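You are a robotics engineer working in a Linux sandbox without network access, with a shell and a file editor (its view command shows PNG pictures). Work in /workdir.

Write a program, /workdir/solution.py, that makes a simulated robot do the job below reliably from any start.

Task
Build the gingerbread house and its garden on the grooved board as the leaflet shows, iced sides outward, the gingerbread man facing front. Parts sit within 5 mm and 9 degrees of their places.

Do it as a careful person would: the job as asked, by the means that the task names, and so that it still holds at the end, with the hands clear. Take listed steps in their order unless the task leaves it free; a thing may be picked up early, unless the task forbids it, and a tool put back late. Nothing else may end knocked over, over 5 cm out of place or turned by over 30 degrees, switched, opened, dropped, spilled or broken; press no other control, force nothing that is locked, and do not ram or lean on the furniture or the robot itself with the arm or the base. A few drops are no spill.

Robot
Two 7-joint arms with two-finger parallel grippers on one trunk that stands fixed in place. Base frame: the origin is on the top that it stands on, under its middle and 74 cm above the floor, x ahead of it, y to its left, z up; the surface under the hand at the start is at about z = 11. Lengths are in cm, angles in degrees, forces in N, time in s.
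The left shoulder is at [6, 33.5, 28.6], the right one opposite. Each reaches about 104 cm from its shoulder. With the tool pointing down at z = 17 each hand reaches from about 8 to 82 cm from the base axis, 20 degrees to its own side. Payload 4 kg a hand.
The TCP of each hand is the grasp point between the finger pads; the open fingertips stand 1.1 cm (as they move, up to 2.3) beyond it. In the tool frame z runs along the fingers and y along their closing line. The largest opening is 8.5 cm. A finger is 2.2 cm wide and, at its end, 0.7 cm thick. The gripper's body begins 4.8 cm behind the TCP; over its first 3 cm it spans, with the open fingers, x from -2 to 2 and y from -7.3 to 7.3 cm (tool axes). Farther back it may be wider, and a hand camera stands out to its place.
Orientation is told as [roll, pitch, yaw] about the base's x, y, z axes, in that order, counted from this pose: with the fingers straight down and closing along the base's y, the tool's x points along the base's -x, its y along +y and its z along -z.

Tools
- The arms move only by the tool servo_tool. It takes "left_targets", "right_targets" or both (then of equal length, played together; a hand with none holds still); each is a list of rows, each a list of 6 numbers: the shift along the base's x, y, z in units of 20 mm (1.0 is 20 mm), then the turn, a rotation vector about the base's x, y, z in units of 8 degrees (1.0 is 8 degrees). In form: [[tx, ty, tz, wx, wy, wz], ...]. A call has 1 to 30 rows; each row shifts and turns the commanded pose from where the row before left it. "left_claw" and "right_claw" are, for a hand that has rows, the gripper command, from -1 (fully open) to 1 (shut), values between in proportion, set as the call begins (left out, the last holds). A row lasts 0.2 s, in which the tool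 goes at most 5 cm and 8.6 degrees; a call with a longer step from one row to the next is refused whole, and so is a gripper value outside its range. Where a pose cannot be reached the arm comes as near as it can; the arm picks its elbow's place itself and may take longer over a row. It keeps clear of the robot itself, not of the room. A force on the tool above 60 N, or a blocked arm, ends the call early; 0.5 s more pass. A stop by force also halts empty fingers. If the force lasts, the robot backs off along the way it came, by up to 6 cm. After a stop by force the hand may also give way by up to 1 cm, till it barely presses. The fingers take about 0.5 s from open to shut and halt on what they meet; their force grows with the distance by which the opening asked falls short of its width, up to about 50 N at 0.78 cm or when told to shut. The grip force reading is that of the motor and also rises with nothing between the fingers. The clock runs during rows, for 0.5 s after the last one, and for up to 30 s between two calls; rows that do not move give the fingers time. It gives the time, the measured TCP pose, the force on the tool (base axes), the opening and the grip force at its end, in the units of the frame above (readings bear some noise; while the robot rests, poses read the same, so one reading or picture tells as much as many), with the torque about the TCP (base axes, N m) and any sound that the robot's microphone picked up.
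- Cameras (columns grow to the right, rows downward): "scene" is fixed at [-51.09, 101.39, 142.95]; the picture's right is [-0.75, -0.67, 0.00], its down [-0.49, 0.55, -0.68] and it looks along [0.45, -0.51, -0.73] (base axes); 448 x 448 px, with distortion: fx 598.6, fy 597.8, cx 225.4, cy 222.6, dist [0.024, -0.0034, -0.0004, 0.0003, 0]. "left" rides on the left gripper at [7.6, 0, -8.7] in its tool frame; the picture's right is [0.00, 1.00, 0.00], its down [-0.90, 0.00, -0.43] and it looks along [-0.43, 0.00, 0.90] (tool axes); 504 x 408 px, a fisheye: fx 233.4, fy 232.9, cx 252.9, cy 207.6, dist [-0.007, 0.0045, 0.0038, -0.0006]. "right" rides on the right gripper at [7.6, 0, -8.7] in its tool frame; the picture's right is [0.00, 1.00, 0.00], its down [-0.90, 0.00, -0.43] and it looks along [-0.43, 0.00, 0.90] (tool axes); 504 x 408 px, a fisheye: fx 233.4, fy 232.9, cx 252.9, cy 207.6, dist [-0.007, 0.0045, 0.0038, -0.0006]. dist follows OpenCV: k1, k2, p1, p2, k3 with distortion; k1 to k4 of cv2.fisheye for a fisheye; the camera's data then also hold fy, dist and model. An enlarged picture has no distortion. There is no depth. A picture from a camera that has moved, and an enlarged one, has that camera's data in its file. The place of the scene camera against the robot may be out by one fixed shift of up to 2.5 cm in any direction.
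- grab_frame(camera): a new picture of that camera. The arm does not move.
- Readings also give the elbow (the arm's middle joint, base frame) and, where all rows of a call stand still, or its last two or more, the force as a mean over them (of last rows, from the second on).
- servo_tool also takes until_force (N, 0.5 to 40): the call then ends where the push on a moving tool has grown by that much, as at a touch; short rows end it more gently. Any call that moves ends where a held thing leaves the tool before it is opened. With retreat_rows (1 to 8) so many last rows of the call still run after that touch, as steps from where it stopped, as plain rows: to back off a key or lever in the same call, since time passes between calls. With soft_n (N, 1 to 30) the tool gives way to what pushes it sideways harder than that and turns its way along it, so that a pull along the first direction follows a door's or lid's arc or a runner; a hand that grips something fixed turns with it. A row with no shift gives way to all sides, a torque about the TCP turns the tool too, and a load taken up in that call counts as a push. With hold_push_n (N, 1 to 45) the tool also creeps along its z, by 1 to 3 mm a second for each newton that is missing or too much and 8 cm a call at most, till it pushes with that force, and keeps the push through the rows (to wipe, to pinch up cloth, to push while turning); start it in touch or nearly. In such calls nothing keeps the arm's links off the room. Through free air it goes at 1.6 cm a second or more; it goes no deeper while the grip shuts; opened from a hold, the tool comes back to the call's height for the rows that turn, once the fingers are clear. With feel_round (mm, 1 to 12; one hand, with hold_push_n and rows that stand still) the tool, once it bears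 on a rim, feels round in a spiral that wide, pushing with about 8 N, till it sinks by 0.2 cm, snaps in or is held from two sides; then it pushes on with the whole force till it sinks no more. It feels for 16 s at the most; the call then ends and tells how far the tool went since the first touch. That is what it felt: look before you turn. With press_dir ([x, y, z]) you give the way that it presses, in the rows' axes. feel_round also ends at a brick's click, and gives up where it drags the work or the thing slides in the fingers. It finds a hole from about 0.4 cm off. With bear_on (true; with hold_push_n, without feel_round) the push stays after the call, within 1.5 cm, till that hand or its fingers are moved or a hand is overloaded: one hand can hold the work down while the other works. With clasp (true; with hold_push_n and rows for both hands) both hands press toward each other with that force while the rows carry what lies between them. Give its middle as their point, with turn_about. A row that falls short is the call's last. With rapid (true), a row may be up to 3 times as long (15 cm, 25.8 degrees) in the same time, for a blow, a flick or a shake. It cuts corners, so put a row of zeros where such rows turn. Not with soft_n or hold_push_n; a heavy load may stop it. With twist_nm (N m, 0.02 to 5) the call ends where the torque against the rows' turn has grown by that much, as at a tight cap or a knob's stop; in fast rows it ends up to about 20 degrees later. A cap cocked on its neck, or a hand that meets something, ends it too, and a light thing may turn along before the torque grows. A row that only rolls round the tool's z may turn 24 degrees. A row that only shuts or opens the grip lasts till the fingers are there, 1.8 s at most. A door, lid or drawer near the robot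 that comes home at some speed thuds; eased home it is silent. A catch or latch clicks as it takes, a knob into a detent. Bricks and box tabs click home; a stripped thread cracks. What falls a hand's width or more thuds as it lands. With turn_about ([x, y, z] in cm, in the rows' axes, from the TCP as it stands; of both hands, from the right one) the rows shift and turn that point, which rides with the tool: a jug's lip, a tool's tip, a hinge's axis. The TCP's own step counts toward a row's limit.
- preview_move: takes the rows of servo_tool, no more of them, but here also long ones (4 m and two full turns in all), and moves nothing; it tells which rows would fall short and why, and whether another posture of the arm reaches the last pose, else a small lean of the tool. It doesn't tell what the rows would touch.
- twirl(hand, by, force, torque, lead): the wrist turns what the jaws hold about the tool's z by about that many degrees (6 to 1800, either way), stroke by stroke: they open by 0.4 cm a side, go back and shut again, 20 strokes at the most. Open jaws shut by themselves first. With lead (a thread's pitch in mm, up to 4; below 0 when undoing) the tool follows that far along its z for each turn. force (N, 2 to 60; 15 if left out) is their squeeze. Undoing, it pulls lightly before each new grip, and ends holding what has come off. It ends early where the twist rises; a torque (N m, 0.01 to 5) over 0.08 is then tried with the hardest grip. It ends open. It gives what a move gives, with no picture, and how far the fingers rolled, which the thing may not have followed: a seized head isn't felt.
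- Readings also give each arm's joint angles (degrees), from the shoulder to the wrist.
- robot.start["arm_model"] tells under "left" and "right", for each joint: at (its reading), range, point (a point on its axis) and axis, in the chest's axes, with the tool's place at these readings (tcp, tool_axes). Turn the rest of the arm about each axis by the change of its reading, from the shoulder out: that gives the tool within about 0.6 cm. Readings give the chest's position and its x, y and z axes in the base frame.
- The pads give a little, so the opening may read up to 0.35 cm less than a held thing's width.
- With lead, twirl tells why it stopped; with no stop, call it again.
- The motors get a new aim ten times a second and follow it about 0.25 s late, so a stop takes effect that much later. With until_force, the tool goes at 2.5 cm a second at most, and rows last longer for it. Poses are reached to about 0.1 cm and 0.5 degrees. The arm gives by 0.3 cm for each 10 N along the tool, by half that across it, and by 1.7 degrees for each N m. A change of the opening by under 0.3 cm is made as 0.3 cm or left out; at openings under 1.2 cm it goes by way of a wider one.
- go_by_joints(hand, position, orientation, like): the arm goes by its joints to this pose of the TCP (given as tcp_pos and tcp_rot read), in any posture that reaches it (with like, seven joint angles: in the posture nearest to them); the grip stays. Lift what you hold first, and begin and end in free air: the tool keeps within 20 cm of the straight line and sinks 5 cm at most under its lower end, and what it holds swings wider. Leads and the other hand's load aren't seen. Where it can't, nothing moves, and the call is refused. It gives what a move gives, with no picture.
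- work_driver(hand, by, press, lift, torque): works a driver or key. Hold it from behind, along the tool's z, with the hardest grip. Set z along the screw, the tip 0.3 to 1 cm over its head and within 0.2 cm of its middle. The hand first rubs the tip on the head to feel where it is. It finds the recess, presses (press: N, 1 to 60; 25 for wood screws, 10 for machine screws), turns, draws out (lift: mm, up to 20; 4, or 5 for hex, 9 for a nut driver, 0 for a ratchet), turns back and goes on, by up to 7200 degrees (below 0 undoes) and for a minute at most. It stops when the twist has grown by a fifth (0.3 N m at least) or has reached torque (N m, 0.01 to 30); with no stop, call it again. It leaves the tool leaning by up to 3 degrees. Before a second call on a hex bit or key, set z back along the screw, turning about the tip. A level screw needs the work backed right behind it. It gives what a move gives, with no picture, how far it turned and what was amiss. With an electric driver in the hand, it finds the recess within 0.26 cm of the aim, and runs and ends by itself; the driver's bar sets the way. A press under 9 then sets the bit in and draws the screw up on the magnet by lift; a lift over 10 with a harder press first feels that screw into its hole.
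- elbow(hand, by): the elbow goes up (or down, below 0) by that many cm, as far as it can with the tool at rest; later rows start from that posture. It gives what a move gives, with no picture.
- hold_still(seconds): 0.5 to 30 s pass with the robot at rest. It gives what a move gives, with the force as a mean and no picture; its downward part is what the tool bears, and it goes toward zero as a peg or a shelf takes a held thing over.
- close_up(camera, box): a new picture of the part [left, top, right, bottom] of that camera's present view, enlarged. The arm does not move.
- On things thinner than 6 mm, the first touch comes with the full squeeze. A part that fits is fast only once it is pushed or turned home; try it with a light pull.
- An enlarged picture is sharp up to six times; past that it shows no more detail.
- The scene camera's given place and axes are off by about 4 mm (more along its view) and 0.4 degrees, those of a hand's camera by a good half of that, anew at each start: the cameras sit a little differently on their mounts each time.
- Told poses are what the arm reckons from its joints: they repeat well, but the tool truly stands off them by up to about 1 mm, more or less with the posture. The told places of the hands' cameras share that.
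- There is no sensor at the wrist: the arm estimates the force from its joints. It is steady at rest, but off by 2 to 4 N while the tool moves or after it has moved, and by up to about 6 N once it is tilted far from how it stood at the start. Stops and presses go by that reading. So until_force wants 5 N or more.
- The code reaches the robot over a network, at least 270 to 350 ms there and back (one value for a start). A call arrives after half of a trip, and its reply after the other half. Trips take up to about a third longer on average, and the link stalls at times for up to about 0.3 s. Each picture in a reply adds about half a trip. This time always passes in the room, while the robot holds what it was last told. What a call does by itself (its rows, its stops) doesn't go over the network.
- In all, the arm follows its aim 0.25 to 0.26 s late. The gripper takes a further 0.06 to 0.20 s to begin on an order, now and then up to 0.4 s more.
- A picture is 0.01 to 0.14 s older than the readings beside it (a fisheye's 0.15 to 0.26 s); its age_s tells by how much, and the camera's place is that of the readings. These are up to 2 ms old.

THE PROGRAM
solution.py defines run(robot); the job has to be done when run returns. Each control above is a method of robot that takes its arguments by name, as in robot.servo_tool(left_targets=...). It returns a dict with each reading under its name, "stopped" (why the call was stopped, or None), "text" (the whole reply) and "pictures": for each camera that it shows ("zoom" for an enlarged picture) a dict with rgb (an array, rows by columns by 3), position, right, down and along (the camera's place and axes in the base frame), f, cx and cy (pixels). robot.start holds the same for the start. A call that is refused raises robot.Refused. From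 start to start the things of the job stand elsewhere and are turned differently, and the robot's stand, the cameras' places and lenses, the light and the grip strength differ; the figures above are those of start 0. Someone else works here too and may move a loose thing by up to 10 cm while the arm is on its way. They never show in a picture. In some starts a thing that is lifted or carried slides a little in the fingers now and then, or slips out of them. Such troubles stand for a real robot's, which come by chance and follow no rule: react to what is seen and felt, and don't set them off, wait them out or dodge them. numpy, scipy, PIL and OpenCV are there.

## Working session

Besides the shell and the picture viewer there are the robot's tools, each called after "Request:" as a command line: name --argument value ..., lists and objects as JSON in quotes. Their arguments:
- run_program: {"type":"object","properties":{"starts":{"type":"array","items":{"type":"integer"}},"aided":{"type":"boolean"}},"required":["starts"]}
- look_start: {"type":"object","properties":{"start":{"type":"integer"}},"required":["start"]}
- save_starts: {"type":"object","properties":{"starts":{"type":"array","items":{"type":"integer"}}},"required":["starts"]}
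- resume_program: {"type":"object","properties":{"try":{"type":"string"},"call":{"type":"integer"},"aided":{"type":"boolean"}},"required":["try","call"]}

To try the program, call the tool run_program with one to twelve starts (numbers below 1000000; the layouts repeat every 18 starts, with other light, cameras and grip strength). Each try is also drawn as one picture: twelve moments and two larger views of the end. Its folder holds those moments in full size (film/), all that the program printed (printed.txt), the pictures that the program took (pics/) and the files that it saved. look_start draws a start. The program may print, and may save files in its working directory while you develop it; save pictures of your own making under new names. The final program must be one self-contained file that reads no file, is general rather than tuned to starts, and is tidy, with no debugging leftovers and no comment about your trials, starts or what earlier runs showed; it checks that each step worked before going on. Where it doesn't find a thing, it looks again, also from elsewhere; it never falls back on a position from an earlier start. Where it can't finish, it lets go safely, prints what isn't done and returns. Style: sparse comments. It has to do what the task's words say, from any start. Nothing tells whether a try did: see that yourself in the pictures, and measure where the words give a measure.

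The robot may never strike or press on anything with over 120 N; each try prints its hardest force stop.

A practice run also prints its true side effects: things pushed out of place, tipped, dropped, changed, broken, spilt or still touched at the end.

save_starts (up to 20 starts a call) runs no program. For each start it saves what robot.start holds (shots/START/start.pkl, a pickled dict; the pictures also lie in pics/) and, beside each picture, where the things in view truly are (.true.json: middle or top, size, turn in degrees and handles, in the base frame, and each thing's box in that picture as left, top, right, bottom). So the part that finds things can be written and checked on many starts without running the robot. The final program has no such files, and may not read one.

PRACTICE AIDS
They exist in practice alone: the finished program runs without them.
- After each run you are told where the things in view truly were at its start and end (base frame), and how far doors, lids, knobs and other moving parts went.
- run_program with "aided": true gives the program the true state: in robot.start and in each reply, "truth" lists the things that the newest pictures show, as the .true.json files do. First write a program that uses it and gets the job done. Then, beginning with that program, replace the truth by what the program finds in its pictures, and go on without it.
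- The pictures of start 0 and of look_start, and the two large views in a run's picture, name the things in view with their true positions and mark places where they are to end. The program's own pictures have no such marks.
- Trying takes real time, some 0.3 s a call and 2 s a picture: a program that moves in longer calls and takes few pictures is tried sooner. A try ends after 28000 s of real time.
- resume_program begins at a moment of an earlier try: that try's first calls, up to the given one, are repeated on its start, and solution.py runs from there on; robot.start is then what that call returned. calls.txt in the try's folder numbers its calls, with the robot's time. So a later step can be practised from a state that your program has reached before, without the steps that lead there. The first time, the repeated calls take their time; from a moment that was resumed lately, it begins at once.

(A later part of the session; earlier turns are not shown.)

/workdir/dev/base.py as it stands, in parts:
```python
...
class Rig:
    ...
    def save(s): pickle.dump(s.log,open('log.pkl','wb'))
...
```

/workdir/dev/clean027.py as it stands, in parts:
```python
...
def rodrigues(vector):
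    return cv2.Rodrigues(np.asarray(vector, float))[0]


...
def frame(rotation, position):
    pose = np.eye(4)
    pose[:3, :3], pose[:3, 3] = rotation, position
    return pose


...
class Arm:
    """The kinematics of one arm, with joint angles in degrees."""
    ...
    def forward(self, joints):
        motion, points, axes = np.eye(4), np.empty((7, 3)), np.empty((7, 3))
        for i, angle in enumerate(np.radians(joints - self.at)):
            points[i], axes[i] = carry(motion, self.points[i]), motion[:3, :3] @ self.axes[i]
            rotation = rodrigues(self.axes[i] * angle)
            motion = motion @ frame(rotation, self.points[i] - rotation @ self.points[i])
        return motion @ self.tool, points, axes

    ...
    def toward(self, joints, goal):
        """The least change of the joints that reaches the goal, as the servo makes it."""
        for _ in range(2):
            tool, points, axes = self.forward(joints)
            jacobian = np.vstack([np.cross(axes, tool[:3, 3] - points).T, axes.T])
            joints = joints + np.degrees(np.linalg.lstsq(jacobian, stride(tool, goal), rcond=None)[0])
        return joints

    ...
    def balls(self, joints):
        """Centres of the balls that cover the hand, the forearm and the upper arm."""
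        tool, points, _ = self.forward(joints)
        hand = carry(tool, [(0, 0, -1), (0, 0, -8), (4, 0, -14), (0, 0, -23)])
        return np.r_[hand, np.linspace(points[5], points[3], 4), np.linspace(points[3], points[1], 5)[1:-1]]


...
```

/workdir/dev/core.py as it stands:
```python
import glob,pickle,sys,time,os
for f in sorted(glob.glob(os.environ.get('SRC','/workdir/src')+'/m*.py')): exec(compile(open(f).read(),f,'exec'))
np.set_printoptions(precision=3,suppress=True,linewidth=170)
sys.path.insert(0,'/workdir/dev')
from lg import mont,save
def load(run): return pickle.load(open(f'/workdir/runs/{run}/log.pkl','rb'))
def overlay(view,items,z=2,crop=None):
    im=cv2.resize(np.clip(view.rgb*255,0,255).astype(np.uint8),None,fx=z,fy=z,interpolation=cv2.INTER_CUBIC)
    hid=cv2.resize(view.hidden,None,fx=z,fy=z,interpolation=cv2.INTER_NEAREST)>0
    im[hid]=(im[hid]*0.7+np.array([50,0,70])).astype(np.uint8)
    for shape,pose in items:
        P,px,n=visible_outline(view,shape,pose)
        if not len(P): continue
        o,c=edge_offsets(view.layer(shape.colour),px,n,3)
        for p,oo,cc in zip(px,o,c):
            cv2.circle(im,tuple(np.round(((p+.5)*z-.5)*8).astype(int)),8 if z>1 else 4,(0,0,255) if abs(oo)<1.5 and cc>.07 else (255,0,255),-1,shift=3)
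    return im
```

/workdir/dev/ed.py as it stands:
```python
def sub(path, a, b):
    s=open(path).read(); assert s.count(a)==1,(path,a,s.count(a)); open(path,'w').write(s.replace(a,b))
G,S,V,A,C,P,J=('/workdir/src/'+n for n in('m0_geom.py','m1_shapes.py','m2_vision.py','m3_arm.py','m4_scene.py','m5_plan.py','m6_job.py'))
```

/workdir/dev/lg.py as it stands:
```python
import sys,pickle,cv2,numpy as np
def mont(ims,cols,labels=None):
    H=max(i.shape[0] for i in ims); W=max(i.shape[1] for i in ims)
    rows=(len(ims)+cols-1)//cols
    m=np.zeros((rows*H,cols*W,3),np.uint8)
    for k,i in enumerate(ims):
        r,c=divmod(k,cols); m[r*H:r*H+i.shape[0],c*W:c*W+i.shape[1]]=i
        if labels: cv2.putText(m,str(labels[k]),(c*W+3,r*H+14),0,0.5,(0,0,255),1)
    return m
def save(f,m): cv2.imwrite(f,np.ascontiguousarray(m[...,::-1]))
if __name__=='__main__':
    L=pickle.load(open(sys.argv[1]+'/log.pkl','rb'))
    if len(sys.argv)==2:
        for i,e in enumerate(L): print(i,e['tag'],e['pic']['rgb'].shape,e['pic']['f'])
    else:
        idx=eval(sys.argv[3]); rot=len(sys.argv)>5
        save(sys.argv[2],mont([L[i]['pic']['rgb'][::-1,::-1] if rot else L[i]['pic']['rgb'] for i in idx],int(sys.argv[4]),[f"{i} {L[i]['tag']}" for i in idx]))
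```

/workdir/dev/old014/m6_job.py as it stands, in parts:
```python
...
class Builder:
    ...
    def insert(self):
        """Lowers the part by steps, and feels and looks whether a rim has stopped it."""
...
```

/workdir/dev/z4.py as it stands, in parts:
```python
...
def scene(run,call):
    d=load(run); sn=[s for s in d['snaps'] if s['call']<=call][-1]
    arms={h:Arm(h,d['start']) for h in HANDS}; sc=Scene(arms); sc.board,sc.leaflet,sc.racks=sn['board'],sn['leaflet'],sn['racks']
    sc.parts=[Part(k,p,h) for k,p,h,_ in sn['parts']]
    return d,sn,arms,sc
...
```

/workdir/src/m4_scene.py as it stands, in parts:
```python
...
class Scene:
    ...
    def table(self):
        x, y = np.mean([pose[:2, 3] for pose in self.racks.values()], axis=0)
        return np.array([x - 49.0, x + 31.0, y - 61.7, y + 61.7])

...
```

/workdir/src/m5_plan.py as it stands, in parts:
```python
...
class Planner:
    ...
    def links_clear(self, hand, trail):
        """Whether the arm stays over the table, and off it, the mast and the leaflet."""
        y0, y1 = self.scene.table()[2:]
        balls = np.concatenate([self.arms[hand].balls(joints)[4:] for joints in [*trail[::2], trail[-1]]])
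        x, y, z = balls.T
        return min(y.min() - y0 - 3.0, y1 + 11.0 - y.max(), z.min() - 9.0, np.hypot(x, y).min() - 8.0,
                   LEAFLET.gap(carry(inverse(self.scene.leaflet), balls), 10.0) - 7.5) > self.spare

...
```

```bash
cd /workdir; cat src/m3_arm.py; cat src/m4_scene.py
```

```text
# ---------------------------------------------------------------- arms

DOWN = turn("y", 180)
BALL_RADII = np.array([5.0, 7.5, 7.5, 6.0] + [6.0] * 7)


def hand_at(position, yaw, lean=0.0):
    """A tool pose with the fingers down, then leaned so that its camera looks farther out."""
    return shift(*position) @ turn("z", yaw) @ turn("y", -lean) @ DOWN


def paced(keys, pace=1.0):
    """Poses a row apart along the keys, easing in and out."""
    steps = [stride(a, b) for a, b in zip(keys, keys[1:])]
    lengths = [max(np.linalg.norm(s[:3]) / 4.6, np.degrees(np.linalg.norm(s[3:])) / 8.0, 1e-6) for s in steps]
    marks = np.r_[0.0, np.cumsum(lengths)] / pace
    shares = np.ones(int(np.ceil(marks[-1] + 0.999)))
    shares[[0, -1]] = 0.5
    places = np.interp(np.cumsum(shares) / shares.sum() * marks[-1], marks, np.arange(len(keys)))
    starts = np.minimum(places.astype(int), len(keys) - 2)
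    return [blend(keys[i], keys[i + 1], place - i) for i, place in zip(starts, places)]


class Arm:
    """The kinematics of one arm, with joint angles in degrees."""

    def __init__(self, hand, start):
        model = start["arm_model"][hand]
        chest = frame(np.transpose(start["chest axes"]), start["chest position"])
        self.side, self.at, self.limits = SIDE[hand], np.array(model["at"]), np.array(model["range"])
        self.points = carry(chest, model["point"])
        self.axes = unit(np.array(model["axis"]) @ chest[:3, :3].T)
        self.tool = chest @ frame(Rotation.from_matrix(np.transpose(model["tool_axes"])).as_matrix(), model["tcp"])
        self.shoulder = self.points[1]
        self.links = np.linalg.norm(np.diff([*self.points[1::2], self.tool[:3, 3]], axis=0), axis=1)

    def forward(self, joints):
        motion, points, axes = np.eye(4), np.empty((7, 3)), np.empty((7, 3))
        for i, angle in enumerate(np.radians(joints - self.at)):
            points[i], axes[i] = carry(motion, self.points[i]), motion[:3, :3] @ self.axes[i]
            rotation = rodrigues(self.axes[i] * angle)
            motion = motion @ frame(rotation, self.points[i] - rotation @ self.points[i])
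        return motion @ self.tool, points, axes

    def posture(self, tool):
        """Roughly the joint angles that reach the pose with the elbow at its highest."""
        upper, fore, hand = self.links
        x, y, z = tool[:3, 3] - hand * tool[:3, 2] - self.shoulder
        bend = np.arccos(np.clip((x * x + y * y + z * z - upper ** 2 - fore ** 2) / (2 * upper * fore), -1, 1))
        swing = np.arctan2(y, x)
        pitch = np.arctan2(np.hypot(x, y), z) - np.arctan2(fore * np.sin(bend), upper + fore * np.cos(bend))
        wrist = (rodrigues([0, 0, swing]) @ rodrigues([0, pitch + bend, 0])).T @ tool[:3, :3] * [-1, -1, 1]
        roll, flex = np.arctan2(wrist[1, 2], wrist[0, 2]), np.arccos(np.clip(wrist[2, 2], -1, 1))
        twist = np.arctan2(wrist[2, 1], -wrist[2, 0])
        return np.degrees([-self.side * swing, pitch, 0.0, bend, self.side * roll, flex, self.side * twist])

    def slack(self, joints):
        """Degrees to the nearest joint limit, stretched elbow or straight wrist."""
        limits = np.minimum(joints - self.limits[:, 0], self.limits[:, 1] - joints).min()
        return min(limits, joints[3] - 15.0, abs(joints[5]) - 8.0)

    def toward(self, joints, goal):
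        """The least change of the joints that reaches the goal, as the servo makes it."""
        for _ in range(2):
            tool, points, axes = self.forward(joints)
            jacobian = np.vstack([np.cross(axes, tool[:3, 3] - points).T, axes.T])
            joints = joints + np.degrees(np.linalg.lstsq(jacobian, stride(tool, goal), rcond=None)[0])
        return joints

    def follow(self, joints, poses, slack):
        """The postures along the poses, or None if the arm can't get through them with so much slack."""
        trail, least = [joints], min(slack, self.slack(joints) - 0.5)
        for goal in poses:
            trail.append(self.toward(trail[-1], goal))
            if self.slack(trail[-1]) < least or np.abs(trail[-1] - trail[-2]).max() > 35.0:
                return None
        return trail

    def sweep(self, joints, goal):
        """Poses from a posture to the goal that go round the arm's own base, folded in, and unwind the wrist."""
        start, end = self.forward(joints)[0], self.toward(self.posture(goal), goal)
        poses = []
        for fraction in np.linspace(0.0, 1.0, 13)[1:-1]:
            shares = np.full(7, fraction)
            shares[1::2] += np.sign(end[3] - joints[3]) * fraction * (1.0 - fraction)
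            poses.append(self.forward(joints + shares * (end - joints))[0])
            poses[-1][2, 3] = start[2, 3] + shares[1] * (goal[2, 3] - start[2, 3])
        return poses + [goal]

    def links_in_view(self, joints):
        points = self.forward(joints)[1]
        along = unit(points[3] - points[1])
        across = unit(np.cross(along, [1.0, 0.0, 0.01]))
        upper_arm = frame(np.c_[across, np.cross(along, across), along], points[1])
        return [(COLUMN, shift(*self.points[0, :2])), (UPPER_ARM, upper_arm)]

    def balls(self, joints):
        """Centres of the balls that cover the hand, the forearm and the upper arm."""
        tool, points, _ = self.forward(joints)
        hand = carry(tool, [(0, 0, -1), (0, 0, -8), (4, 0, -14), (0, 0, -23)])
        return np.r_[hand, np.linspace(points[5], points[3], 4), np.linspace(points[3], points[1], 5)[1:-1]]


class Rig:
    """The robot, moved by poses. aims holds the poses that the hands were last told.

    The readings place a hand a little otherwise than its pictures do; bias brings them in line with the pictures.
    """

    def __init__(self, robot):
        self.robot = robot
        self.arms = {hand: Arm(hand, robot.start) for hand in HANDS}
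        self.lenses = {hand: View(robot.start["pictures"][hand]) for hand in HANDS}
        self.mounts = dict.fromkeys(HANDS, MOUNT)
        self.bias = {hand: self.lenses[hand].tool[:3, 3] - robot.start[f"{hand}_tcp_pos"] for hand in HANDS}
        self.read(robot.start)
        self.aims = dict(self.tools)

    def read(self, reply):
        self.stopped = reply["stopped"]
        self.joints, self.opening, self.squeeze, self.force = (
            {hand: np.array(reply[f"{hand}_{key}"]) for hand in HANDS}
            for key in ("joint angles", "opening", "gripper_force", "wrist_force"))
        self.tools = {
            hand: frame(Rotation.from_euler("xyz", reply[f"{hand}_tcp_rot"], degrees=True).as_matrix(),
                        reply[f"{hand}_tcp_pos"] + self.bias[hand]) @ DOWN for hand in HANDS}

    def ask(self, control, **arguments):
        try:
            return getattr(self.robot, control)(**arguments)
        except self.robot.Refused as refusal:
            raise Trouble(f"{control} was refused: {refusal}") from refusal

    def call(self, control, **arguments):
        self.read(self.ask(control, **arguments))

    def at(self, hand, goal):
        return close(self.tools[hand], goal, 0.5)

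    def move(self, paths, openings=None, rest=0):
        """Plays the hands' poses together, a row each, and then rests for so many rows."""
        openings = openings or {}
        count = max(map(len, paths.values()), default=0) + rest
        rows = {}
        for hand in {*paths, *openings}:
            poses = [self.aims[hand], *paths.get(hand, [])]
            poses += poses[-1:] * (count + 1 - len(poses))
            rows[hand] = np.array([stride(a, b) for a, b in zip(poses, poses[1:])]) / np.repeat([2, np.radians(8)], 3)
        claws = {f"{hand}_claw": float(1 - 2 * min(gap, WIDEST) / WIDEST) for hand, gap in openings.items()}
        for chunk in np.array_split(np.arange(count), -(-count // 30)):
            targets = {f"{hand}_targets": rows[hand][chunk].round(5).tolist() for hand in rows}
            self.call("servo_tool", **targets, **claws)
            claws = {}
            if self.stopped:
                self.aims.update({hand: self.tools[hand] for hand in rows})
                return
        for hand, path in paths.items():
            if path:
                self.aims[hand] = blend(path[-1], self.tools[hand], 0.2 if self.at(hand, path[-1]) else 1.0)

    def jump(self, hand, tool):
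        """Goes to the pose by the joints, which also brings the elbow back to the top."""
        angles = Rotation.from_matrix((tool @ DOWN)[:3, :3]).as_euler("xyz", degrees=True)
        self.call("go_by_joints", hand=hand, position=tool[:3, 3].tolist(), orientation=angles.tolist(),
                  like=self.arms[hand].posture(tool).tolist())
        self.aims[hand] = self.tools[hand]
        if self.stopped:
            raise Impasse(self.stopped)

    def look(self, hand, points=None):
        """A picture of the hand's camera, enlarged to the points if they are given."""
        if points is None:
            picture = self.ask("grab_frame", camera=hand)["pictures"][hand]
        else:
            lens = self.lenses[hand]
            lens.pose = self.tools[hand] @ self.mounts[hand]
            pixels = lens.project(points)
            half = np.clip(np.ptp(pixels, axis=0).max() / 2 + 12, 42, 170)
            middle = np.clip((pixels.min(0) + pixels.max(0)) / 2, half, lens.size - half)
            window = np.r_[middle - half, middle + half].astype(int).tolist()
            picture = self.ask("close_up", camera=hand, box=window)["pictures"]["zoom"]
        view = View(picture, self.mounts[hand])
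        self.bias[hand] += 0.2 * stride(self.tools[hand], view.tool)[:3]
        self.tools[hand] = view.tool
        view.own = self.body(hand)
        return view.hide([])

    def body(self, camera):
        """The solids of the robot that can come into that hand's pictures."""
        hands = [(gripper(round(float(self.opening[hand]), 1), hand != camera), self.tools[hand]) for hand in HANDS]
        return hands + [link for hand in HANDS for link in self.arms[hand].links_in_view(self.joints[hand])]


# ---------------------------------------------------------------- scene

ON_BOTH_RACKS = [("wall", 3.2, -5.0), ("lower tree", -4.6, -10.0), ("upper tree", 4.6, -10.0), ("fence", 4.0, -15.0)]
ON_RACK = {"left": [("doorway gable", 0.0, 0.0), ("door", -6.8, -5.0)] + ON_BOTH_RACKS,
           "right": [("plain gable", 0.0, 0.0), ("man", -6.2, -5.0)] + ON_BOTH_RACKS}
LOOSE = {"roof": 2, "chimney": 1, "post": 2}
COUNTS = Counter(LOOSE) + Counter(kind for hand in HANDS for kind, _, _ in ON_RACK[hand])
LEAST_CONTRAST = {"roof": 0.14, "chimney": 0.2, "post": 0.14}
LEAST_SHARE = {"roof": 0.7, "chimney": 0.65, "post": 0.3}
CAUGHT = {"fence": 9.5, "plain gable": 6.5, "doorway gable": 6.5}  # the tilt with one end on the rim
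STANDING = [1.0, 1.0, 0.03, 0.1, 0.1, 4.0]


class Part:
    """home is the table, a hand's name for the rack on that side, or the board; place is set once it is built in."""

    def __init__(self, kind, pose, home="table"):
        self.kind, self.shape, self.pose, self.home = kind, SHAPES[kind], pose, home
        self.place = self.seen = None

    def surround(self, margin=0.0):
        offsets = margin * np.r_[np.eye(3), -np.eye(3)]
        return (carry(self.pose, self.shape.corners)[:, None] + offsets).reshape(-1, 3)


class Scene:
    """What stands where on the table."""

    def __init__(self, arms):
        self.robot = [(MAST, np.eye(4))] + [(COLUMN, shift(*arm.points[0, :2])) for arm in arms.values()]
        self.board, self.leaflet, self.racks, self.parts = None, None, {}, []

    def part_solids(self, *without):
        return [(part.shape, part.pose) for part in self.parts if part not in without]

    def solids(self, *without):
        middle = shift(*self.table().reshape(2, 2).mean(1))
        fixed = [(BOARD, self.board), (LEAFLET, self.leaflet), (SURROUNDINGS, middle)]
        return self.robot + fixed + [(RACK, pose) for pose in self.racks.values()] + self.part_solids(*without)

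    def table(self):
        x, y = np.mean([pose[:2, 3] for pose in self.racks.values()], axis=0)
        return np.array([x - 49.0, x + 31.0, y - 61.7, y + 61.7])

    def waiting(self, kind):
        return [part for part in self.parts if part.kind == kind and part.place is None]

    def missing(self, kind):
        return COUNTS[kind] - sum(part.kind == kind for part in self.parts)

    def find_fixtures(self, views):
        """Finds the board and the racks roughly; tells whether they were all seen."""
        (contrast, board), = search(BOARD, views, (10, 55, -30, 35), np.arange(-116.0, -63.0, 2.0))
        self.board = level(fit(BOARD, board, views, STANDING, [0.8, 0.5, 0.3]).pose)
        contrasts = [contrast]
        for hand in HANDS:
            x, y = self.board[:2, 3] + [10.0, SIDE[hand] * 30.0]
            (contrast, self.racks[hand]), = search(
                TOPS["rack"], views, (x - 12, x + 12, y - 10, y + 10), np.arange(-96.0, -83.0, 3.0))
            contrasts.append(contrast)
        return min(contrasts) > 0.1

    def measure_fixtures(self, views):
        self.parts = [Part(kind, self.racks[hand] @ shift(-SIDE[hand] * outward, back, 0.4), hand)
                      for hand in HANDS for kind, outward, back in ON_RACK[hand]]
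        for hand in HANDS:
            self.measure_rack(hand, views, STANDING, [1.0, 0.6, 0.4, 0.3])
        _, x1, y0, y1 = self.table()
        for view in views:
            view.hide([(BOARD, self.board), *((RACK, pose) for pose in self.racks.values()), *self.part_solids()])
        region = (x1 - 30, x1 - 12, (y0 + y1) / 2 - 12, (y0 + y1) / 2 + 12)
        (_, self.leaflet), = search(TOPS["leaflet"], views, region, np.arange(-105.0, -74.0, 1.0))

    def measure_rack(self, hand, views, doubt, reaches):
        seen = fit(RACK, self.racks[hand], [view.hide(self.part_solids()) for view in views], doubt, reaches)
        if seen.found > 30 and seen.share > 0.5:
            change = level(seen.pose) @ inverse(self.racks[hand])
            self.racks[hand] = level(seen.pose)
            for part in self.parts:
                if part.home == hand:
                    part.pose = change @ part.pose

    def find_loose(self, kind, views, region, count=1):
        """Adds up to so many parts of that kind that stand in the region."""
        top, shape = TOPS[kind], TOPS[kind] if kind == "chimney" else SHAPES[kind]
        alike = [solid for solid in self.solids() if kind != "post" or solid[0] not in (BOARD, RACK, MAST)]
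        for view in views:
            view.hide(alike, 1)
        yaws = np.arange(0.0, 180.0, {"roof": 6.0, "chimney": 15.0, "post": 180.0}[kind])
        found = []
        for contrast, pose in search(top, views, region, yaws, count + 3):
            if contrast > LEAST_CONTRAST[kind] and len(found) < count:
                seen = fit(shape, pose, views, STANDING, [0.7, 0.4, 0.25])
                if seen.found >= 12 and seen.share > LEAST_SHARE[kind]:
                    found.append(Part(kind, level(seen.pose)))
        self.parts += found
        return found

    def find_fallen(self, kind, views, region):
        """Adds a part of that kind that lies flat in the region, on the table or on the board."""
        fits = []
        for floor in (0.0, TOP):
            outline, lying = laid(kind, floor)
            for view in views:
                view.hide([solid for solid in self.solids() if not (floor and solid[0] is BOARD)], 1)
            for _, pose in search(outline, views, region, np.arange(0.0, 360.0, 10.0), 3):
                if (BOARD.gap(carry(inverse(self.board) @ pose, [(0.0, 0.0, 1.0)])) < 0.0) == bool(floor):
                    fits += [fit(SHAPES[kind], pose @ turn("z", yaw) @ lying, views, STANDING, [0.7, 0.4, 0.25],
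                                 inverse(lying)) for yaw in (0, 180)]
        seen = max(fits, key=merit, default=None)
        report("fallen", kind, views, seen)
        if not seen or seen.found < 20 or seen.share < (0.25 if kind == "post" else 0.65):
            return []
        buttons = [sample(view.layer("red"), view.project(carry(seen.pose, [BUTTONS]))).min() for view in views]
        self.parts.append(Part(kind, seen.pose @ turn("z", 180 * (kind == "man" and max(buttons) < 0.06))))
        return self.parts[-1:]

    def find_on_board(self, part, views):
        """The fit of a part that has been let go on the board, where its foot is hidden and one end may have caught."""
        shape, hiding = (TOPS[part.kind], []) if part.kind == "chimney" else (part.shape, self.part_solids(part))
        views = [view.hide(hiding, part=part) for view in views]
        floor = TOP + 0.2 - part.pose[2, 3] if part.pose[2, 3] < TOP else -1.0
        starts = [part.pose] + [part.pose @ shift(-0.3 * way, 0.0, 0.6) @ turn("y", way * CAUGHT[part.kind])
                                for way in (-1, 1) if part.kind in CAUGHT and part.place]
        plain, *tilted = (fit(shape, start, views, [0.3, 0.3, 0.3, 3.0, 3.0, 3.0], [0.8, 0.5, 0.3, 0.15],
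                              shift(*part.shape.middle), floor=floor) for start in starts)
        better = [each for each in tilted if each.found > plain.found + 5 and each.share > plain.share + 0.05]
        return max(better, key=lambda each: each.found, default=plain)

    def find_again(self, part, view, near):
        """Measures a part's pose anew from above it or from near by; tells whether it may still be there."""
        if part.home == "table" and (part.kind in LOOSE or lies(part.pose)):
            self.parts.remove(part)
            find = self.find_fallen if lies(part.pose) else self.find_loose
            found = find(part.kind, [view], np.repeat(part.pose[:2, 3], 2) + [-12, 12, -12, 12])
            self.parts = [each for each in self.parts if each not in found] + [part]
            if found:
                yaws = (0,) if part.kind == "man" and not near else (0, 180)
                part.pose = min((found[0].pose @ turn("z", yaw) for yaw in yaws),
                                key=lambda pose: part.shape.miss(pose, part.pose))
                return True
        if part.home in HANDS and not near:
            self.measure_rack(part.home, [view], [0.3, 0.3, 0.03, 0.1, 0.1, 1.0], [0.5, 0.3, 0.2])
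            return True
        view.hide(self.part_solids(part), part=part)
        seen = self.find_on_board(part, [view]) if part.home == "board" else fit(
            EDGE_ON.get(part.kind, part.shape), part.pose, [view], [0.15, 0.2, 0.03, 0.3, 0.1, 0.4], [0.45, 0.3, 0.15],
            floor=1.4 if part.home in HANDS else -1.0)
        report("sighted", part, view, seen)
        if seen.share > 0.4:
            part.pose = seen.pose
        return seen.share > 0.3 or seen.expected < 15 or (part.kind not in LOOSE and part.home != "table")
```

```bash
cd /workdir; ls runs/034_start1/film; ls shots | head -30; ls shots/1 shots/1/pics 2>/dev/null; python3 - <<'E'
import pickle,numpy as np
import sys; sys.path.insert(0,'dev')
from core import *
d=pickle.load(open('runs/034_start1/log.pkl','rb'))
print(d.keys())
sn=d['snaps'][0]
print({k:(np.round(v[:3,3],1) if isinstance(v,np.ndarray) else None) for k,v in sn.items()})
print({h:np.round(p[:3,3],1) for h,p in sn['racks'].items()})
# all right elbow positions of this run
for i,(n,k,r) in enumerate(d['log']):
    if 'right_elbow' in r and n!='grab_frame':
        e=r['right_elbow']
        if e[1]<-30 and e[0]>15: print(i+1,e,r['right_joint angles'])
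E
```

```text
00_0s.png
01_44s.png
02_80s.png
03_115s.png
04_169s.png
05_243s.png
06_342s.png
07_478s.png
08_661s.png
09_773s.png
10_908s.png
11_1047s.png
0
1
10
11
12
13
14
15
16
17
2
3
4
5
6
7
8
9
shots/1:
pics
start.pkl

shots/1/pics:
000_left.json
000_left.png
000_left.true.json
000_right.json
000_right.png
000_right.true.json
000_scene.json
000_scene.png
000_scene.true.json
dict_keys(['log', 'snaps', 'start'])
{'call': None, 'board': array([33.5, 21.9,  0. ]), 'leaflet': array([51.7, 20.9,  0. ]), 'racks': None, 'mounts': None, 'kind': None, 'parts': None}
{'left': array([43.4, 48.3,  0. ]), 'right': array([43.5, -6.5,  0. ])}
43 [24.3, -31.29, 66.4] [7.5, 26.4, -39.0, 106.0, 20.2, 54.5, 34.7]
173 [18.38, -30.9, 68.7] [12.6, 17.8, -33.5, 124.0, 2.8, 67.2, -17.0]
271 [15.61, -30.4, 69.5] [18.4, 14.0, -23.8, 110.5, 6.6, 56.9, 45.0]
485 [26.21, -33.71, 65.48] [-0.6, 28.7, -0.5, 88.5, -26.5, 67.3, 109.1]
489 [19.49, -30.71, 68.4] [11.8, 18.8, 9.8, 133.4, -19.9, 51.7, -14.7]
```

View /workdir/runs/034_start1/film.png

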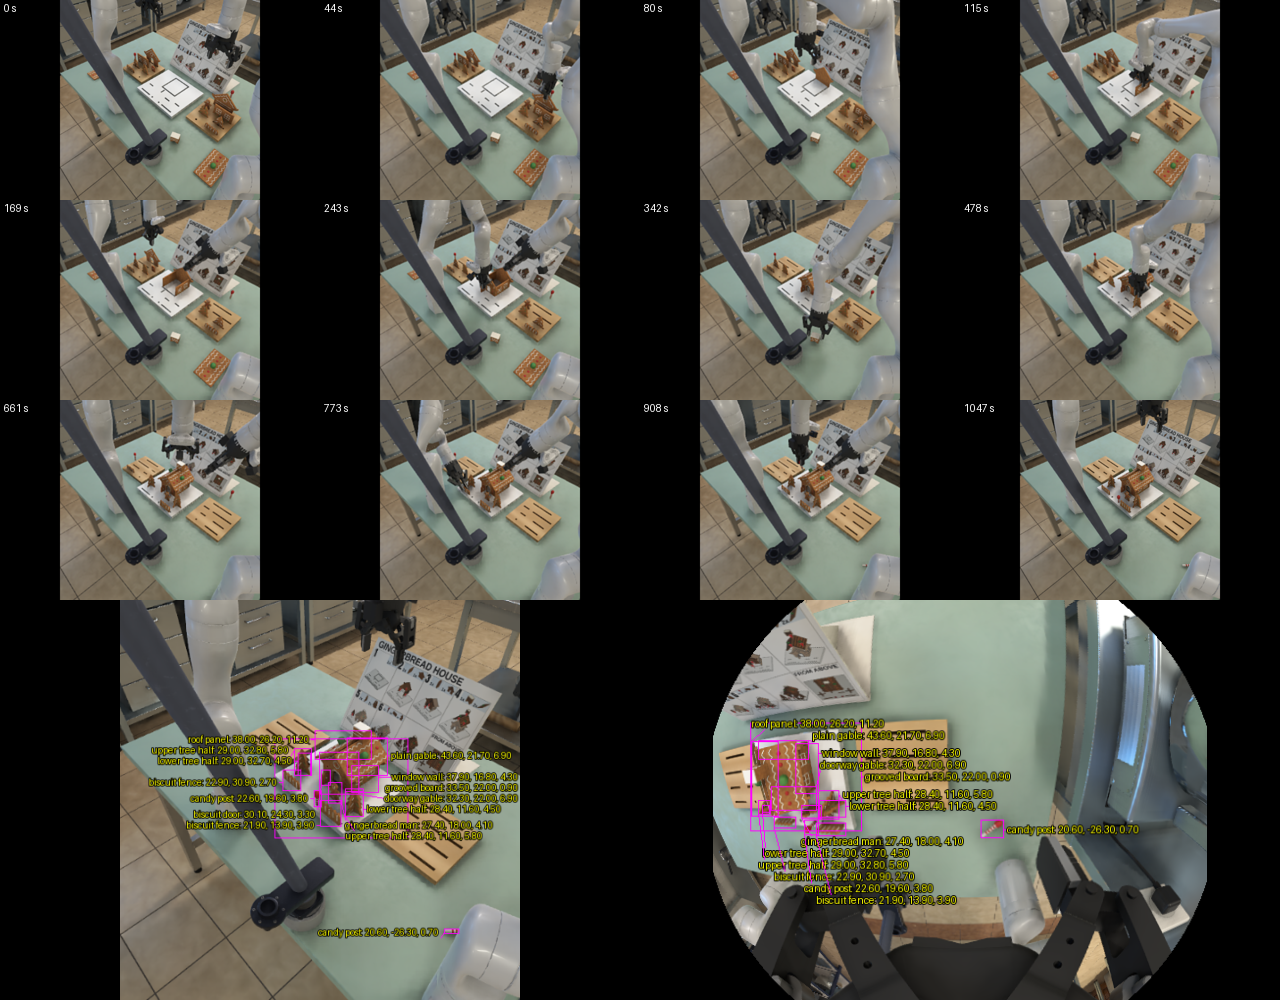

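```bash
cd /workdir; grep -n "SURROUNDINGS\|UPPER_ARM\|^COLUMN\|^MAST" -A2 src/m1_shapes.py | head -40; cat > dev/z7.py <<'E'
from core import *
res=[]
for f in sorted(glob.glob('runs/0[23]*/log.pkl')):
    d=pickle.load(open(f,'rb'))
    if not d.get('snaps') or d['snaps'][0].get('leaflet') is None or '021_start43' in f: continue
    sn=d['snaps'][0]; arm=Arm('right',d['start'])
    gx,my=np.mean([p[:2,3] for p in sn['racks'].values()],axis=0); y0=my-61.7
    if y0<-50: continue
    prev=None; best=(99,)
    for i,(n,k,r) in enumerate(d['log']):
        if 'right_joint angles' not in r: continue
        q=np.array(r['right_joint angles']); trail=[q]
        if n=='servo_tool' and 'right_targets' in k and prev is not None and not r.get('stopped'):
            tool=arm.forward(prev)[0]; j=prev
            for row in k['right_targets']:
                row=np.array(row); tool=frame(rodrigues(row[3:]*np.radians(8))@tool[:3,:3],tool[:3,3]+2*row[:3]); j=arm.toward(j,tool); trail.append(j)
        prev=q
        for j in trail:
            b=arm.balls(j)[4:]
            b=b[b[:,0]>gx-30]
            if len(b):
                m=b[np.argmin(b[:,1])]
                if i>3: best=min(best,(round(m[1]-y0,1),round(m[0]-gx,1),round(m[2],1),i+1))
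    res.append((best,f[5:17],round(gx,1),round(y0,1)))
for r in sorted(res): print(r)
E
sed -i 's/^from core import \*/from core import */' dev/z7.py; time python3 dev/z7.py | sed 's/np.float64//g'
```

```text
163:MAST = Shape([rod(5.1, 0.0, 6.0), box(-10.0, 7.5, -3.2, 3.2, 6.0, 13.0), rod(2.5, 13.0, 60.0)])
164:COLUMN = Shape([rod(5.5, 0.0, 6.0), rod(5.25, 6.0, 19.0), rod(5.7, 19.0, 22.5), rod(7.2, 22.5, 34.0)])
165:SURROUNDINGS = Shape([box(-40.0, 40.0, -72.0, -62.0, 0.0, 70.0)])
166:UPPER_ARM = Shape([rod(5.5, 0.0, 42.0)])
167-
168-TIERS = [(3.1, 0.0), (1.68, 2.37), (2.49, 2.37), (1.27, 4.57), (1.9, 4.57)]
(((6.8), (-11.1), (64.3), 166), '021_start33/', (38.5), (-45.8))
(((7.0), (-10.7), (64.2), 158), '026_start69/', (38.4), (-45.7))
(((7.1), (-18.1), (65.9), 486), '034_start1/l', (43.5), (-40.8))
(((7.8), (-29.8), (69.9), 268), '021_start19/', (43.6), (-40.7))
(((8.0), (-29.4), (48.0), 50), '025_start55/', (43.5), (-40.7))
(((10.6), (-30.0), (69.9), 7), '032_start1/l', (43.5), (-40.8))
real	0m11.362s
user	0m10.831s
sys	0m0.143s
```

```bash
cd /workdir; ls runs/034_start1/pics | head -20; python3 - <<'E'
from PIL import Image
import glob
fs=['shots/1/pics/000_right.png','shots/1/pics/000_scene.png']+sorted(glob.glob('runs/034_start1/pics/*right.png'))[:4]
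ims=[Image.open(f).convert('RGB').resize((630,510)) for f in fs]
m=Image.new('RGB',(630*3,510*2))
for i,im in enumerate(ims): m.paste(im,(630*(i%3),510*(i//3)))
m.save('dev/a.png'); print(fs)
E
```

```text
000_left.json
000_left.png
000_right.json
000_right.png
000_scene.json
000_scene.png
007_left.json
007_left.png
008_right.json
008_right.png
011_left.json
011_left.png
012_right.json
012_right.png
015_left.json
015_left.png
016_right.json
016_right.png
017_zoom.json
017_zoom.png
['shots/1/pics/000_right.png', 'shots/1/pics/000_scene.png', 'runs/034_start1/pics/000_right.png', 'runs/034_start1/pics/008_right.png', 'runs/034_start1/pics/012_right.png', 'runs/034_start1/pics/016_right.png']
```

View /workdir/dev/a.png

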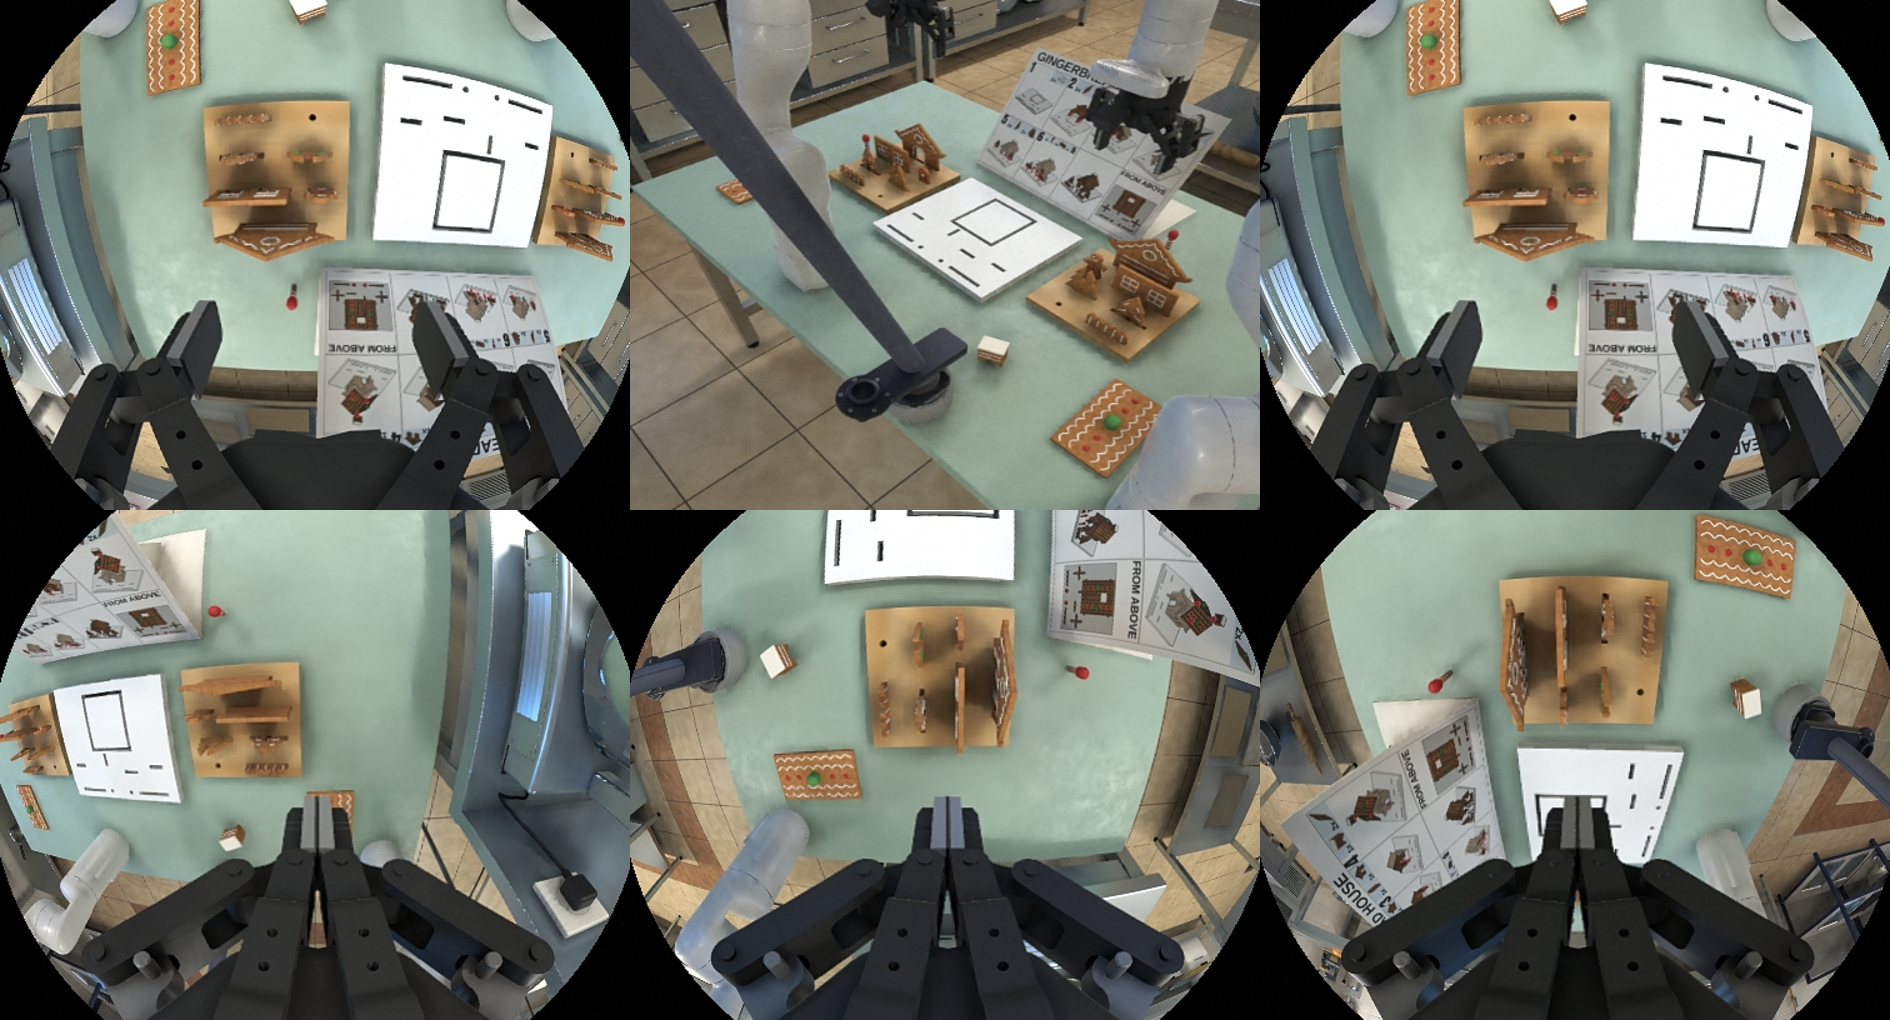

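```bash
cd /workdir; cat dev/u6.py; cp -r src dev/old034; cd dev; python3 - <<'E'
from ed import *
sub(P,'''        """Whether the arm stays over the table, and off it, the mast and the leaflet."""
        y0, y1 = self.scene.table()[2:]
''','''        """Whether the arm keeps off the table, the mast, the leaflet and the furniture beside the table."""
        x0, _, y0, y1 = self.scene.table()
''')
sub(P,'''        return min(y.min() - y0 - 3.0, y1 + 11.0 - y.max(), z.min() - 9.0, np.hypot(x, y).min() - 8.0,
''','''        right = y0 + np.where(x > x0 + 20.0, 8.0, 3.0)
        return min((y - right).min(), y1 + 11.0 - y.max(), z.min() - 9.0, np.hypot(x, y).min() - 8.0,
''')
E
cd ..; nproc; python3 - <<'E'
import json,glob
for s in range(18):
    t=json.load(open(f'/workdir/shots/{s}/pics/000_scene.true.json'))
    t=t if isinstance(t,list) else t.get('things',t)
    print(s,[ (x.get('name'),x.get('middle') or x.get('top')) for x in t if 'board' in x.get('name','')])
E
```

```text
from core import *
from multiprocessing import Pool
S=pickle.load(open('dev/scenes.pkl','rb'))
def make(st):
    start=pickle.load(open(f'shots/{st}/start.pkl','rb')); arms={h:Arm(h,start) for h in HANDS}
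    sc=Scene(arms); d=S[st]; sc.board,sc.leaflet,sc.racks=d['board'],d['leaflet'],d['racks']; sc.parts=[Part(k,p,h or 'table') for k,p,h in d['parts']]
    return arms,sc,Planner(arms,sc)
def home(arms,pl):
    T={h:hand_at((42.0, SIDE[h] * 19.0, 38.0), 180) for h in HANDS}
    return {h:arms[h].toward(arms[h].posture(T[h]),T[h]) for h in HANDS}
def idx(pl,arms,h,q): 
    t=arms[h].forward(q[h])[0]; return int(np.argmin([np.linalg.norm(t-r) for r in pl.rests(h)]))
def sim(st):
    arms,sc,pl=make(st); q=home(arms,pl); out=[]; T=time.time(); rows=0
    for kind in PLACES:
        n=0
        while pl.vacancies(kind) and n<4:
            n+=1; t=time.time(); mark=''; r=None
            r=pl.plan(kind,q,pl.destinations)
            if not r: q=home(arms,pl); r=pl.plan(kind,q,pl.destinations); mark='J'
            if not r: r=pl.plan(kind,q,pl.asides); mark='A'
            if not r: out.append(f'{kind}:FAIL'); break
            p,trip=r; h=p.hand; o=OTHER[h]; g=p.grasp; held=inverse(g.pose); rm=min(pl.pick_room(p),pl.put_room(p))
            pl.spare=1.0; trip,q2=pl.fetching(p,q); pl.spare=0.0; i=idx(pl,arms,o,q2)
            if p.place.poses:
                t2=pl.warily(pl.trip,q2,h,Route([],0,[q2[h]])); q2=after(q2,t2) if t2 else q2; mark+='' if t2 else '?'
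            k=idx(pl,arms,o,q2); t3=pl.warily(pl.bringing,p,q2,held); keys=pl.way_down(p,held)
            if not t3: out.append(f'{kind}:NOBRING'); break
            q=after(q2,t3); j=idx(pl,arms,o,q); q[h]=pl.follow(h,q[h],paced([*keys[1:],backed(keys[-1])]))[-1]
            rows+=sum(max(len(x.poses) for x in m.values()) for m in trip+t3)
            p.part.pose=p.target
            if p.place.poses: p.part.place,p.part.home=p.place,'board'
            lean=np.degrees(np.arccos(-g.pose[2,2]))
            out.append(f"{kind[:2]}{h[0].upper()}{mark}"+(f"{lean:.0f}" if lean>1 else '')+('e' if g.width==7.2 else '')+(f'r{i}{k}{j}' if i or j or k else '')+(f'm{rm:.2f}' if rm<.3 else '')+(f"[{time.time()-t:.0f}s]" if time.time()-t>8 else '')+(f"x{(g.pose@shift(z=1))[0,3]:.1f}" if abs((g.pose@shift(z=1))[0,3])>.3 and g.width==THICK else '')+('' if pl.in_sight(p) else 'B')+(f"@{p.target[:2,3].round()}" if p.place is ON_TABLE else ''))
    return f"{st} {' '.join(out)} {rows} {time.time()-T:.0f}s"
if __name__=='__main__':
    with Pool(2) as P:
        for x in P.imap(sim,eval(sys.argv[1]) if len(sys.argv)>1 else range(18)): print(x,flush=True)
2
0 [('grooved board', None)]
1 [('grooved board', None)]
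2 [('grooved board', None)]
3 [('grooved board', None)]
4 [('grooved board', None)]
5 [('grooved board', None)]
6 [('grooved board', None)]
7 [('grooved board', None)]
8 [('grooved board', None)]
9 [('grooved board', None)]
10 [('grooved board', None)]
11 [('grooved board', None)]
12 [('grooved board', None)]
13 [('grooved board', None)]
14 [('grooved board', None)]
15 [('grooved board', None)]
16 [('grooved board', None)]
17 [('grooved board', None)]
```

```bash
cd /workdir; python3 - <<'E'
import sys; sys.path.insert(0,'dev')
from core import *
S=pickle.load(open('dev/scenes.pkl','rb'))
for s in range(18):
    gx,my=np.mean([p[:2,3] for p in S[s]['racks'].values()],axis=0)
    print(s,round(gx,1),round(my-61.7,1),round(my+61.7,1),[(k,tuple(p[:2,3].round().tolist())) for k,p,h in S[s]['parts'] if not h or h=='table'])
E
(python3 dev/u6.py "[1,15]"; SRC=dev/old034 python3 dev/u6.py "[1,15]")
```

```text
0 43.5 -60.7 62.7 [('roof', (36.0, 49.0)), ('roof', (63.0, -32.0)), ('chimney', (39.0, -43.0)), ('post', (17.0, 8.0)), ('post', (15.0, 23.0))]
1 43.5 -40.8 82.6 [('roof', (15.0, -22.0)), ('roof', (15.0, 65.0)), ('chimney', (13.0, -2.0)), ('post', (38.0, 60.0)), ('post', (54.0, -4.0))]
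2 38.5 -50.6 72.8 [('roof', (34.0, -37.0)), ('roof', (18.0, 59.0)), ('chimney', (60.0, -17.0)), ('post', (52.0, -11.0)), ('post', (16.0, 29.0))]
3 43.4 -50.7 72.7 [('roof', (34.0, 60.0)), ('roof', (23.0, -38.0)), ('chimney', (60.0, -26.0)), ('post', (56.0, -17.0)), ('post', (46.0, 28.0))]
4 43.6 -50.7 72.7 [('roof', (36.0, 61.0)), ('roof', (35.0, -39.0)), ('chimney', (50.0, -27.0)), ('post', (31.0, -6.0)), ('post', (15.0, 46.0))]
5 43.5 -50.7 72.7 [('roof', (20.0, -38.0)), ('roof', (39.0, 61.0)), ('chimney', (50.0, -30.0)), ('post', (43.0, 49.0)), ('post', (14.0, -14.0))]
6 33.6 -60.7 62.7 [('roof', (26.0, -48.0)), ('roof', (11.0, 47.0)), ('chimney', (14.0, -41.0)), ('post', (37.0, 24.0)), ('post', (55.0, -36.0))]
7 28.5 -65.6 57.8 [('roof', (42.0, -48.0)), ('roof', (33.0, 43.0)), ('chimney', (5.0, -42.0)), ('post', (34.0, -25.0)), ('post', (3.0, 7.0))]
8 43.6 -50.6 72.8 [('roof', (29.0, -36.0)), ('roof', (27.0, 61.0)), ('chimney', (61.0, -15.0)), ('post', (22.0, -9.0)), ('post', (16.0, 40.0))]
9 43.6 -50.7 72.7 [('roof', (15.0, 49.0)), ('roof', (21.0, -35.0)), ('chimney', (57.0, -21.0)), ('post', (47.0, -7.0)), ('post', (53.0, 41.0))]
10 38.6 -60.7 62.7 [('roof', (34.0, 47.0)), ('roof', (22.0, -48.0)), ('chimney', (34.0, -44.0)), ('post', (42.0, 22.0)), ('post', (12.0, -13.0))]
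11 43.5 -55.7 67.7 [('roof', (21.0, 53.0)), ('roof', (22.0, -45.0)), ('chimney', (11.0, -21.0)), ('post', (43.0, -34.0)), ('post', (50.0, 37.0))]
12 43.5 -60.8 62.6 [('roof', (19.0, -27.0)), ('roof', (26.0, 51.0)), ('chimney', (52.0, -29.0)), ('post', (44.0, 42.0)), ('post', (41.0, -40.0))]
13 38.6 -65.7 57.7 [('roof', (47.0, -55.0)), ('roof', (21.0, 44.0)), ('chimney', (28.0, -52.0)), ('post', (45.0, 9.0)), ('post', (21.0, -53.0))]
14 28.4 -65.8 57.6 [('roof', (21.0, 45.0)), ('roof', (20.0, -54.0)), ('chimney', (43.0, -40.0)), ('post', (29.0, -42.0)), ('post', (21.0, 13.0))]
15 38.5 -45.6 77.8 [('roof', (42.0, -32.0)), ('roof', (6.0, 48.0)), ('chimney', (49.0, -20.0)), ('post', (19.0, 60.0)), ('post', (9.0, 19.0))]
16 43.4 -70.7 52.7 [('roof', (22.0, 36.0)), ('roof', (18.0, -56.0)), ('chimney', (56.0, -44.0)), ('post', (56.0, 22.0)), ('post', (22.0, -25.0))]
17 38.5 -55.6 67.8 [('roof', (43.0, -40.0)), ('roof', (43.0, 54.0)), ('chimney', (4.0, -17.0)), ('post', (51.0, 36.0)), ('post', (16.0, -11.0))]
1 plR8 waR waL15x-1.0 doL doLx0.4 roL12 roR27 chR15 loR loL15 upR upL8 maR feR15 feL45[12s]x-2.6 poR poL15 672 39s
15 plR waR waL15x-1.0 doL doLx0.4 roR12 roL27 chR loR loL15 upR8 upL8 maR feR15 feL30r001 poR poL15 670 24s
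1 plR8 waR waL15x-1.0 doL doLx0.4 roL12 roR27 chR15 loR loL15 upR upL8 maR feR15 feL45[10s]x-2.6 poR poL15 672 38s
15 plR waR waL15x-1.0 doL doLx0.4 roR12 roL27 chR loR loL15 upR8 upL8 maR feR15 feL30r001 poR poL15 670 26s
```

```bash
cd /workdir; python3 dev/u6.py "[2,3,4,5,8,9,11,17,13,14,16,6,10,7,0,12]" > dev/u6_new.txt; cat dev/u6_new.txt
```

```text
2 plR waR waL15x-1.0 doL doL8x0.4 roL12 roR12 chR loR loL15 upR8 upL8 maR feR15 feL22 poR poL30r001 634 24s
3 plR waR waL15x-1.0 doL doL8x0.4 roL roR27 chR loR loL15 upL8 upR maR feR15 feL22 poR poL15 633 26s
4 plR waR waL15x-1.0 doL doLx0.4 roL roR12 chR loR loL15 upR upL8 maR feR15 feL30r001 poR poL30r001 650 24s
5 plR waR waL15x-1.0 doL doL8x0.4 roL12 roR27 chR loR loL15 upR upL8 maR feR15 feL22 poL15 poR15 681 25s
8 plR waR waL15x-1.0 doL doL8x0.4 roL12 roR20 chR loR loL15 upR upL8 maR feR15 feL22 poR15 poL30r001 655 23s
9 plR waR waL15x-1.0 doL doL8x0.4 roL27 roR27 chR loR loL8 upL8 upR maR feR15 feL22 poR poL15 637 22s
11 plR waR waL15x-1.0 doL doL8x0.4 roL12 roR20 chR30 loR loL8 upR8 upL8 maR feR15 feL15 poR poL 651 25s
17 plR waR8 waL15x-1.0 doL doL8x0.4 roR roL chLr100 loR8 loL15 upR8 upL8 maR feL30r001 feR30r001x1.4 poL poR15 707 25s
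13 plR waR8 waL15x-1.0 doLr001 doL8x0.4 roRr003 roL20r004 chR loL15 loR15 upL8 upL8r501 maR feL30r001 feL15r501 poL poR15 762 31s
14 plRr001 waL15r500 waRr500x-1.8 doL15r001 doRr401x0.4 roR20 roL27 chRr001 loL15 loR37r001 upR8r400 upLA30r553m0.16 upL8r400 maLr500 feRJ15r401[9s]x2.6 feRA37e feL8r401 poR15 poL 802 57s
16 plR waR waL15x-1.0 doL doL8x0.4 roR12 roL27 chR loL loR8 upL8 upR8 maL15r300 feL22 feR15 poL poR15 622 30s
6 plR waR15 waL22 doL8r001 doL15x0.4 roR12 roL27 chR45 loRJ15 loL15 upL8r400 upR8r500 maR feR15r400 feL15r400[11s]x1.4 poR poL 776 44s
10 plR waR waL15x-1.0 doL doL8x0.4 roL12 roR20 chR15 loR15 loL15 upL8r400 upR8r500 maR feL37r001 feL8r401 poL poR15 681 33s
7 plR waL15r500 waRr400x-1.8 doL15r001 doRr401x0.4 roRr004 roL12r005 chimney:FAIL loL15 loLr501 upR8r400 upLA30r553 upL8r400 maLr500 feRJ15r200m0.19 feRA37e feR22r001x-2.6 poR15r400 poRA15r004[9s]@[ 46. -46.] poR 832 51s
0 plR waR waL15x-1.0 doL doL8x0.4 roR roL12 chR loR8 loL8 upR8 upL maR feL22 feR22x1.4 poL15 poL30r103 657 26s
12 plR waR waL15x-1.0 doL doL8x0.4 roL12 roR27 chR loL8 loR8 upR8 upL maR feL22 feR30r001x1.4 poR poL 665 21s
```

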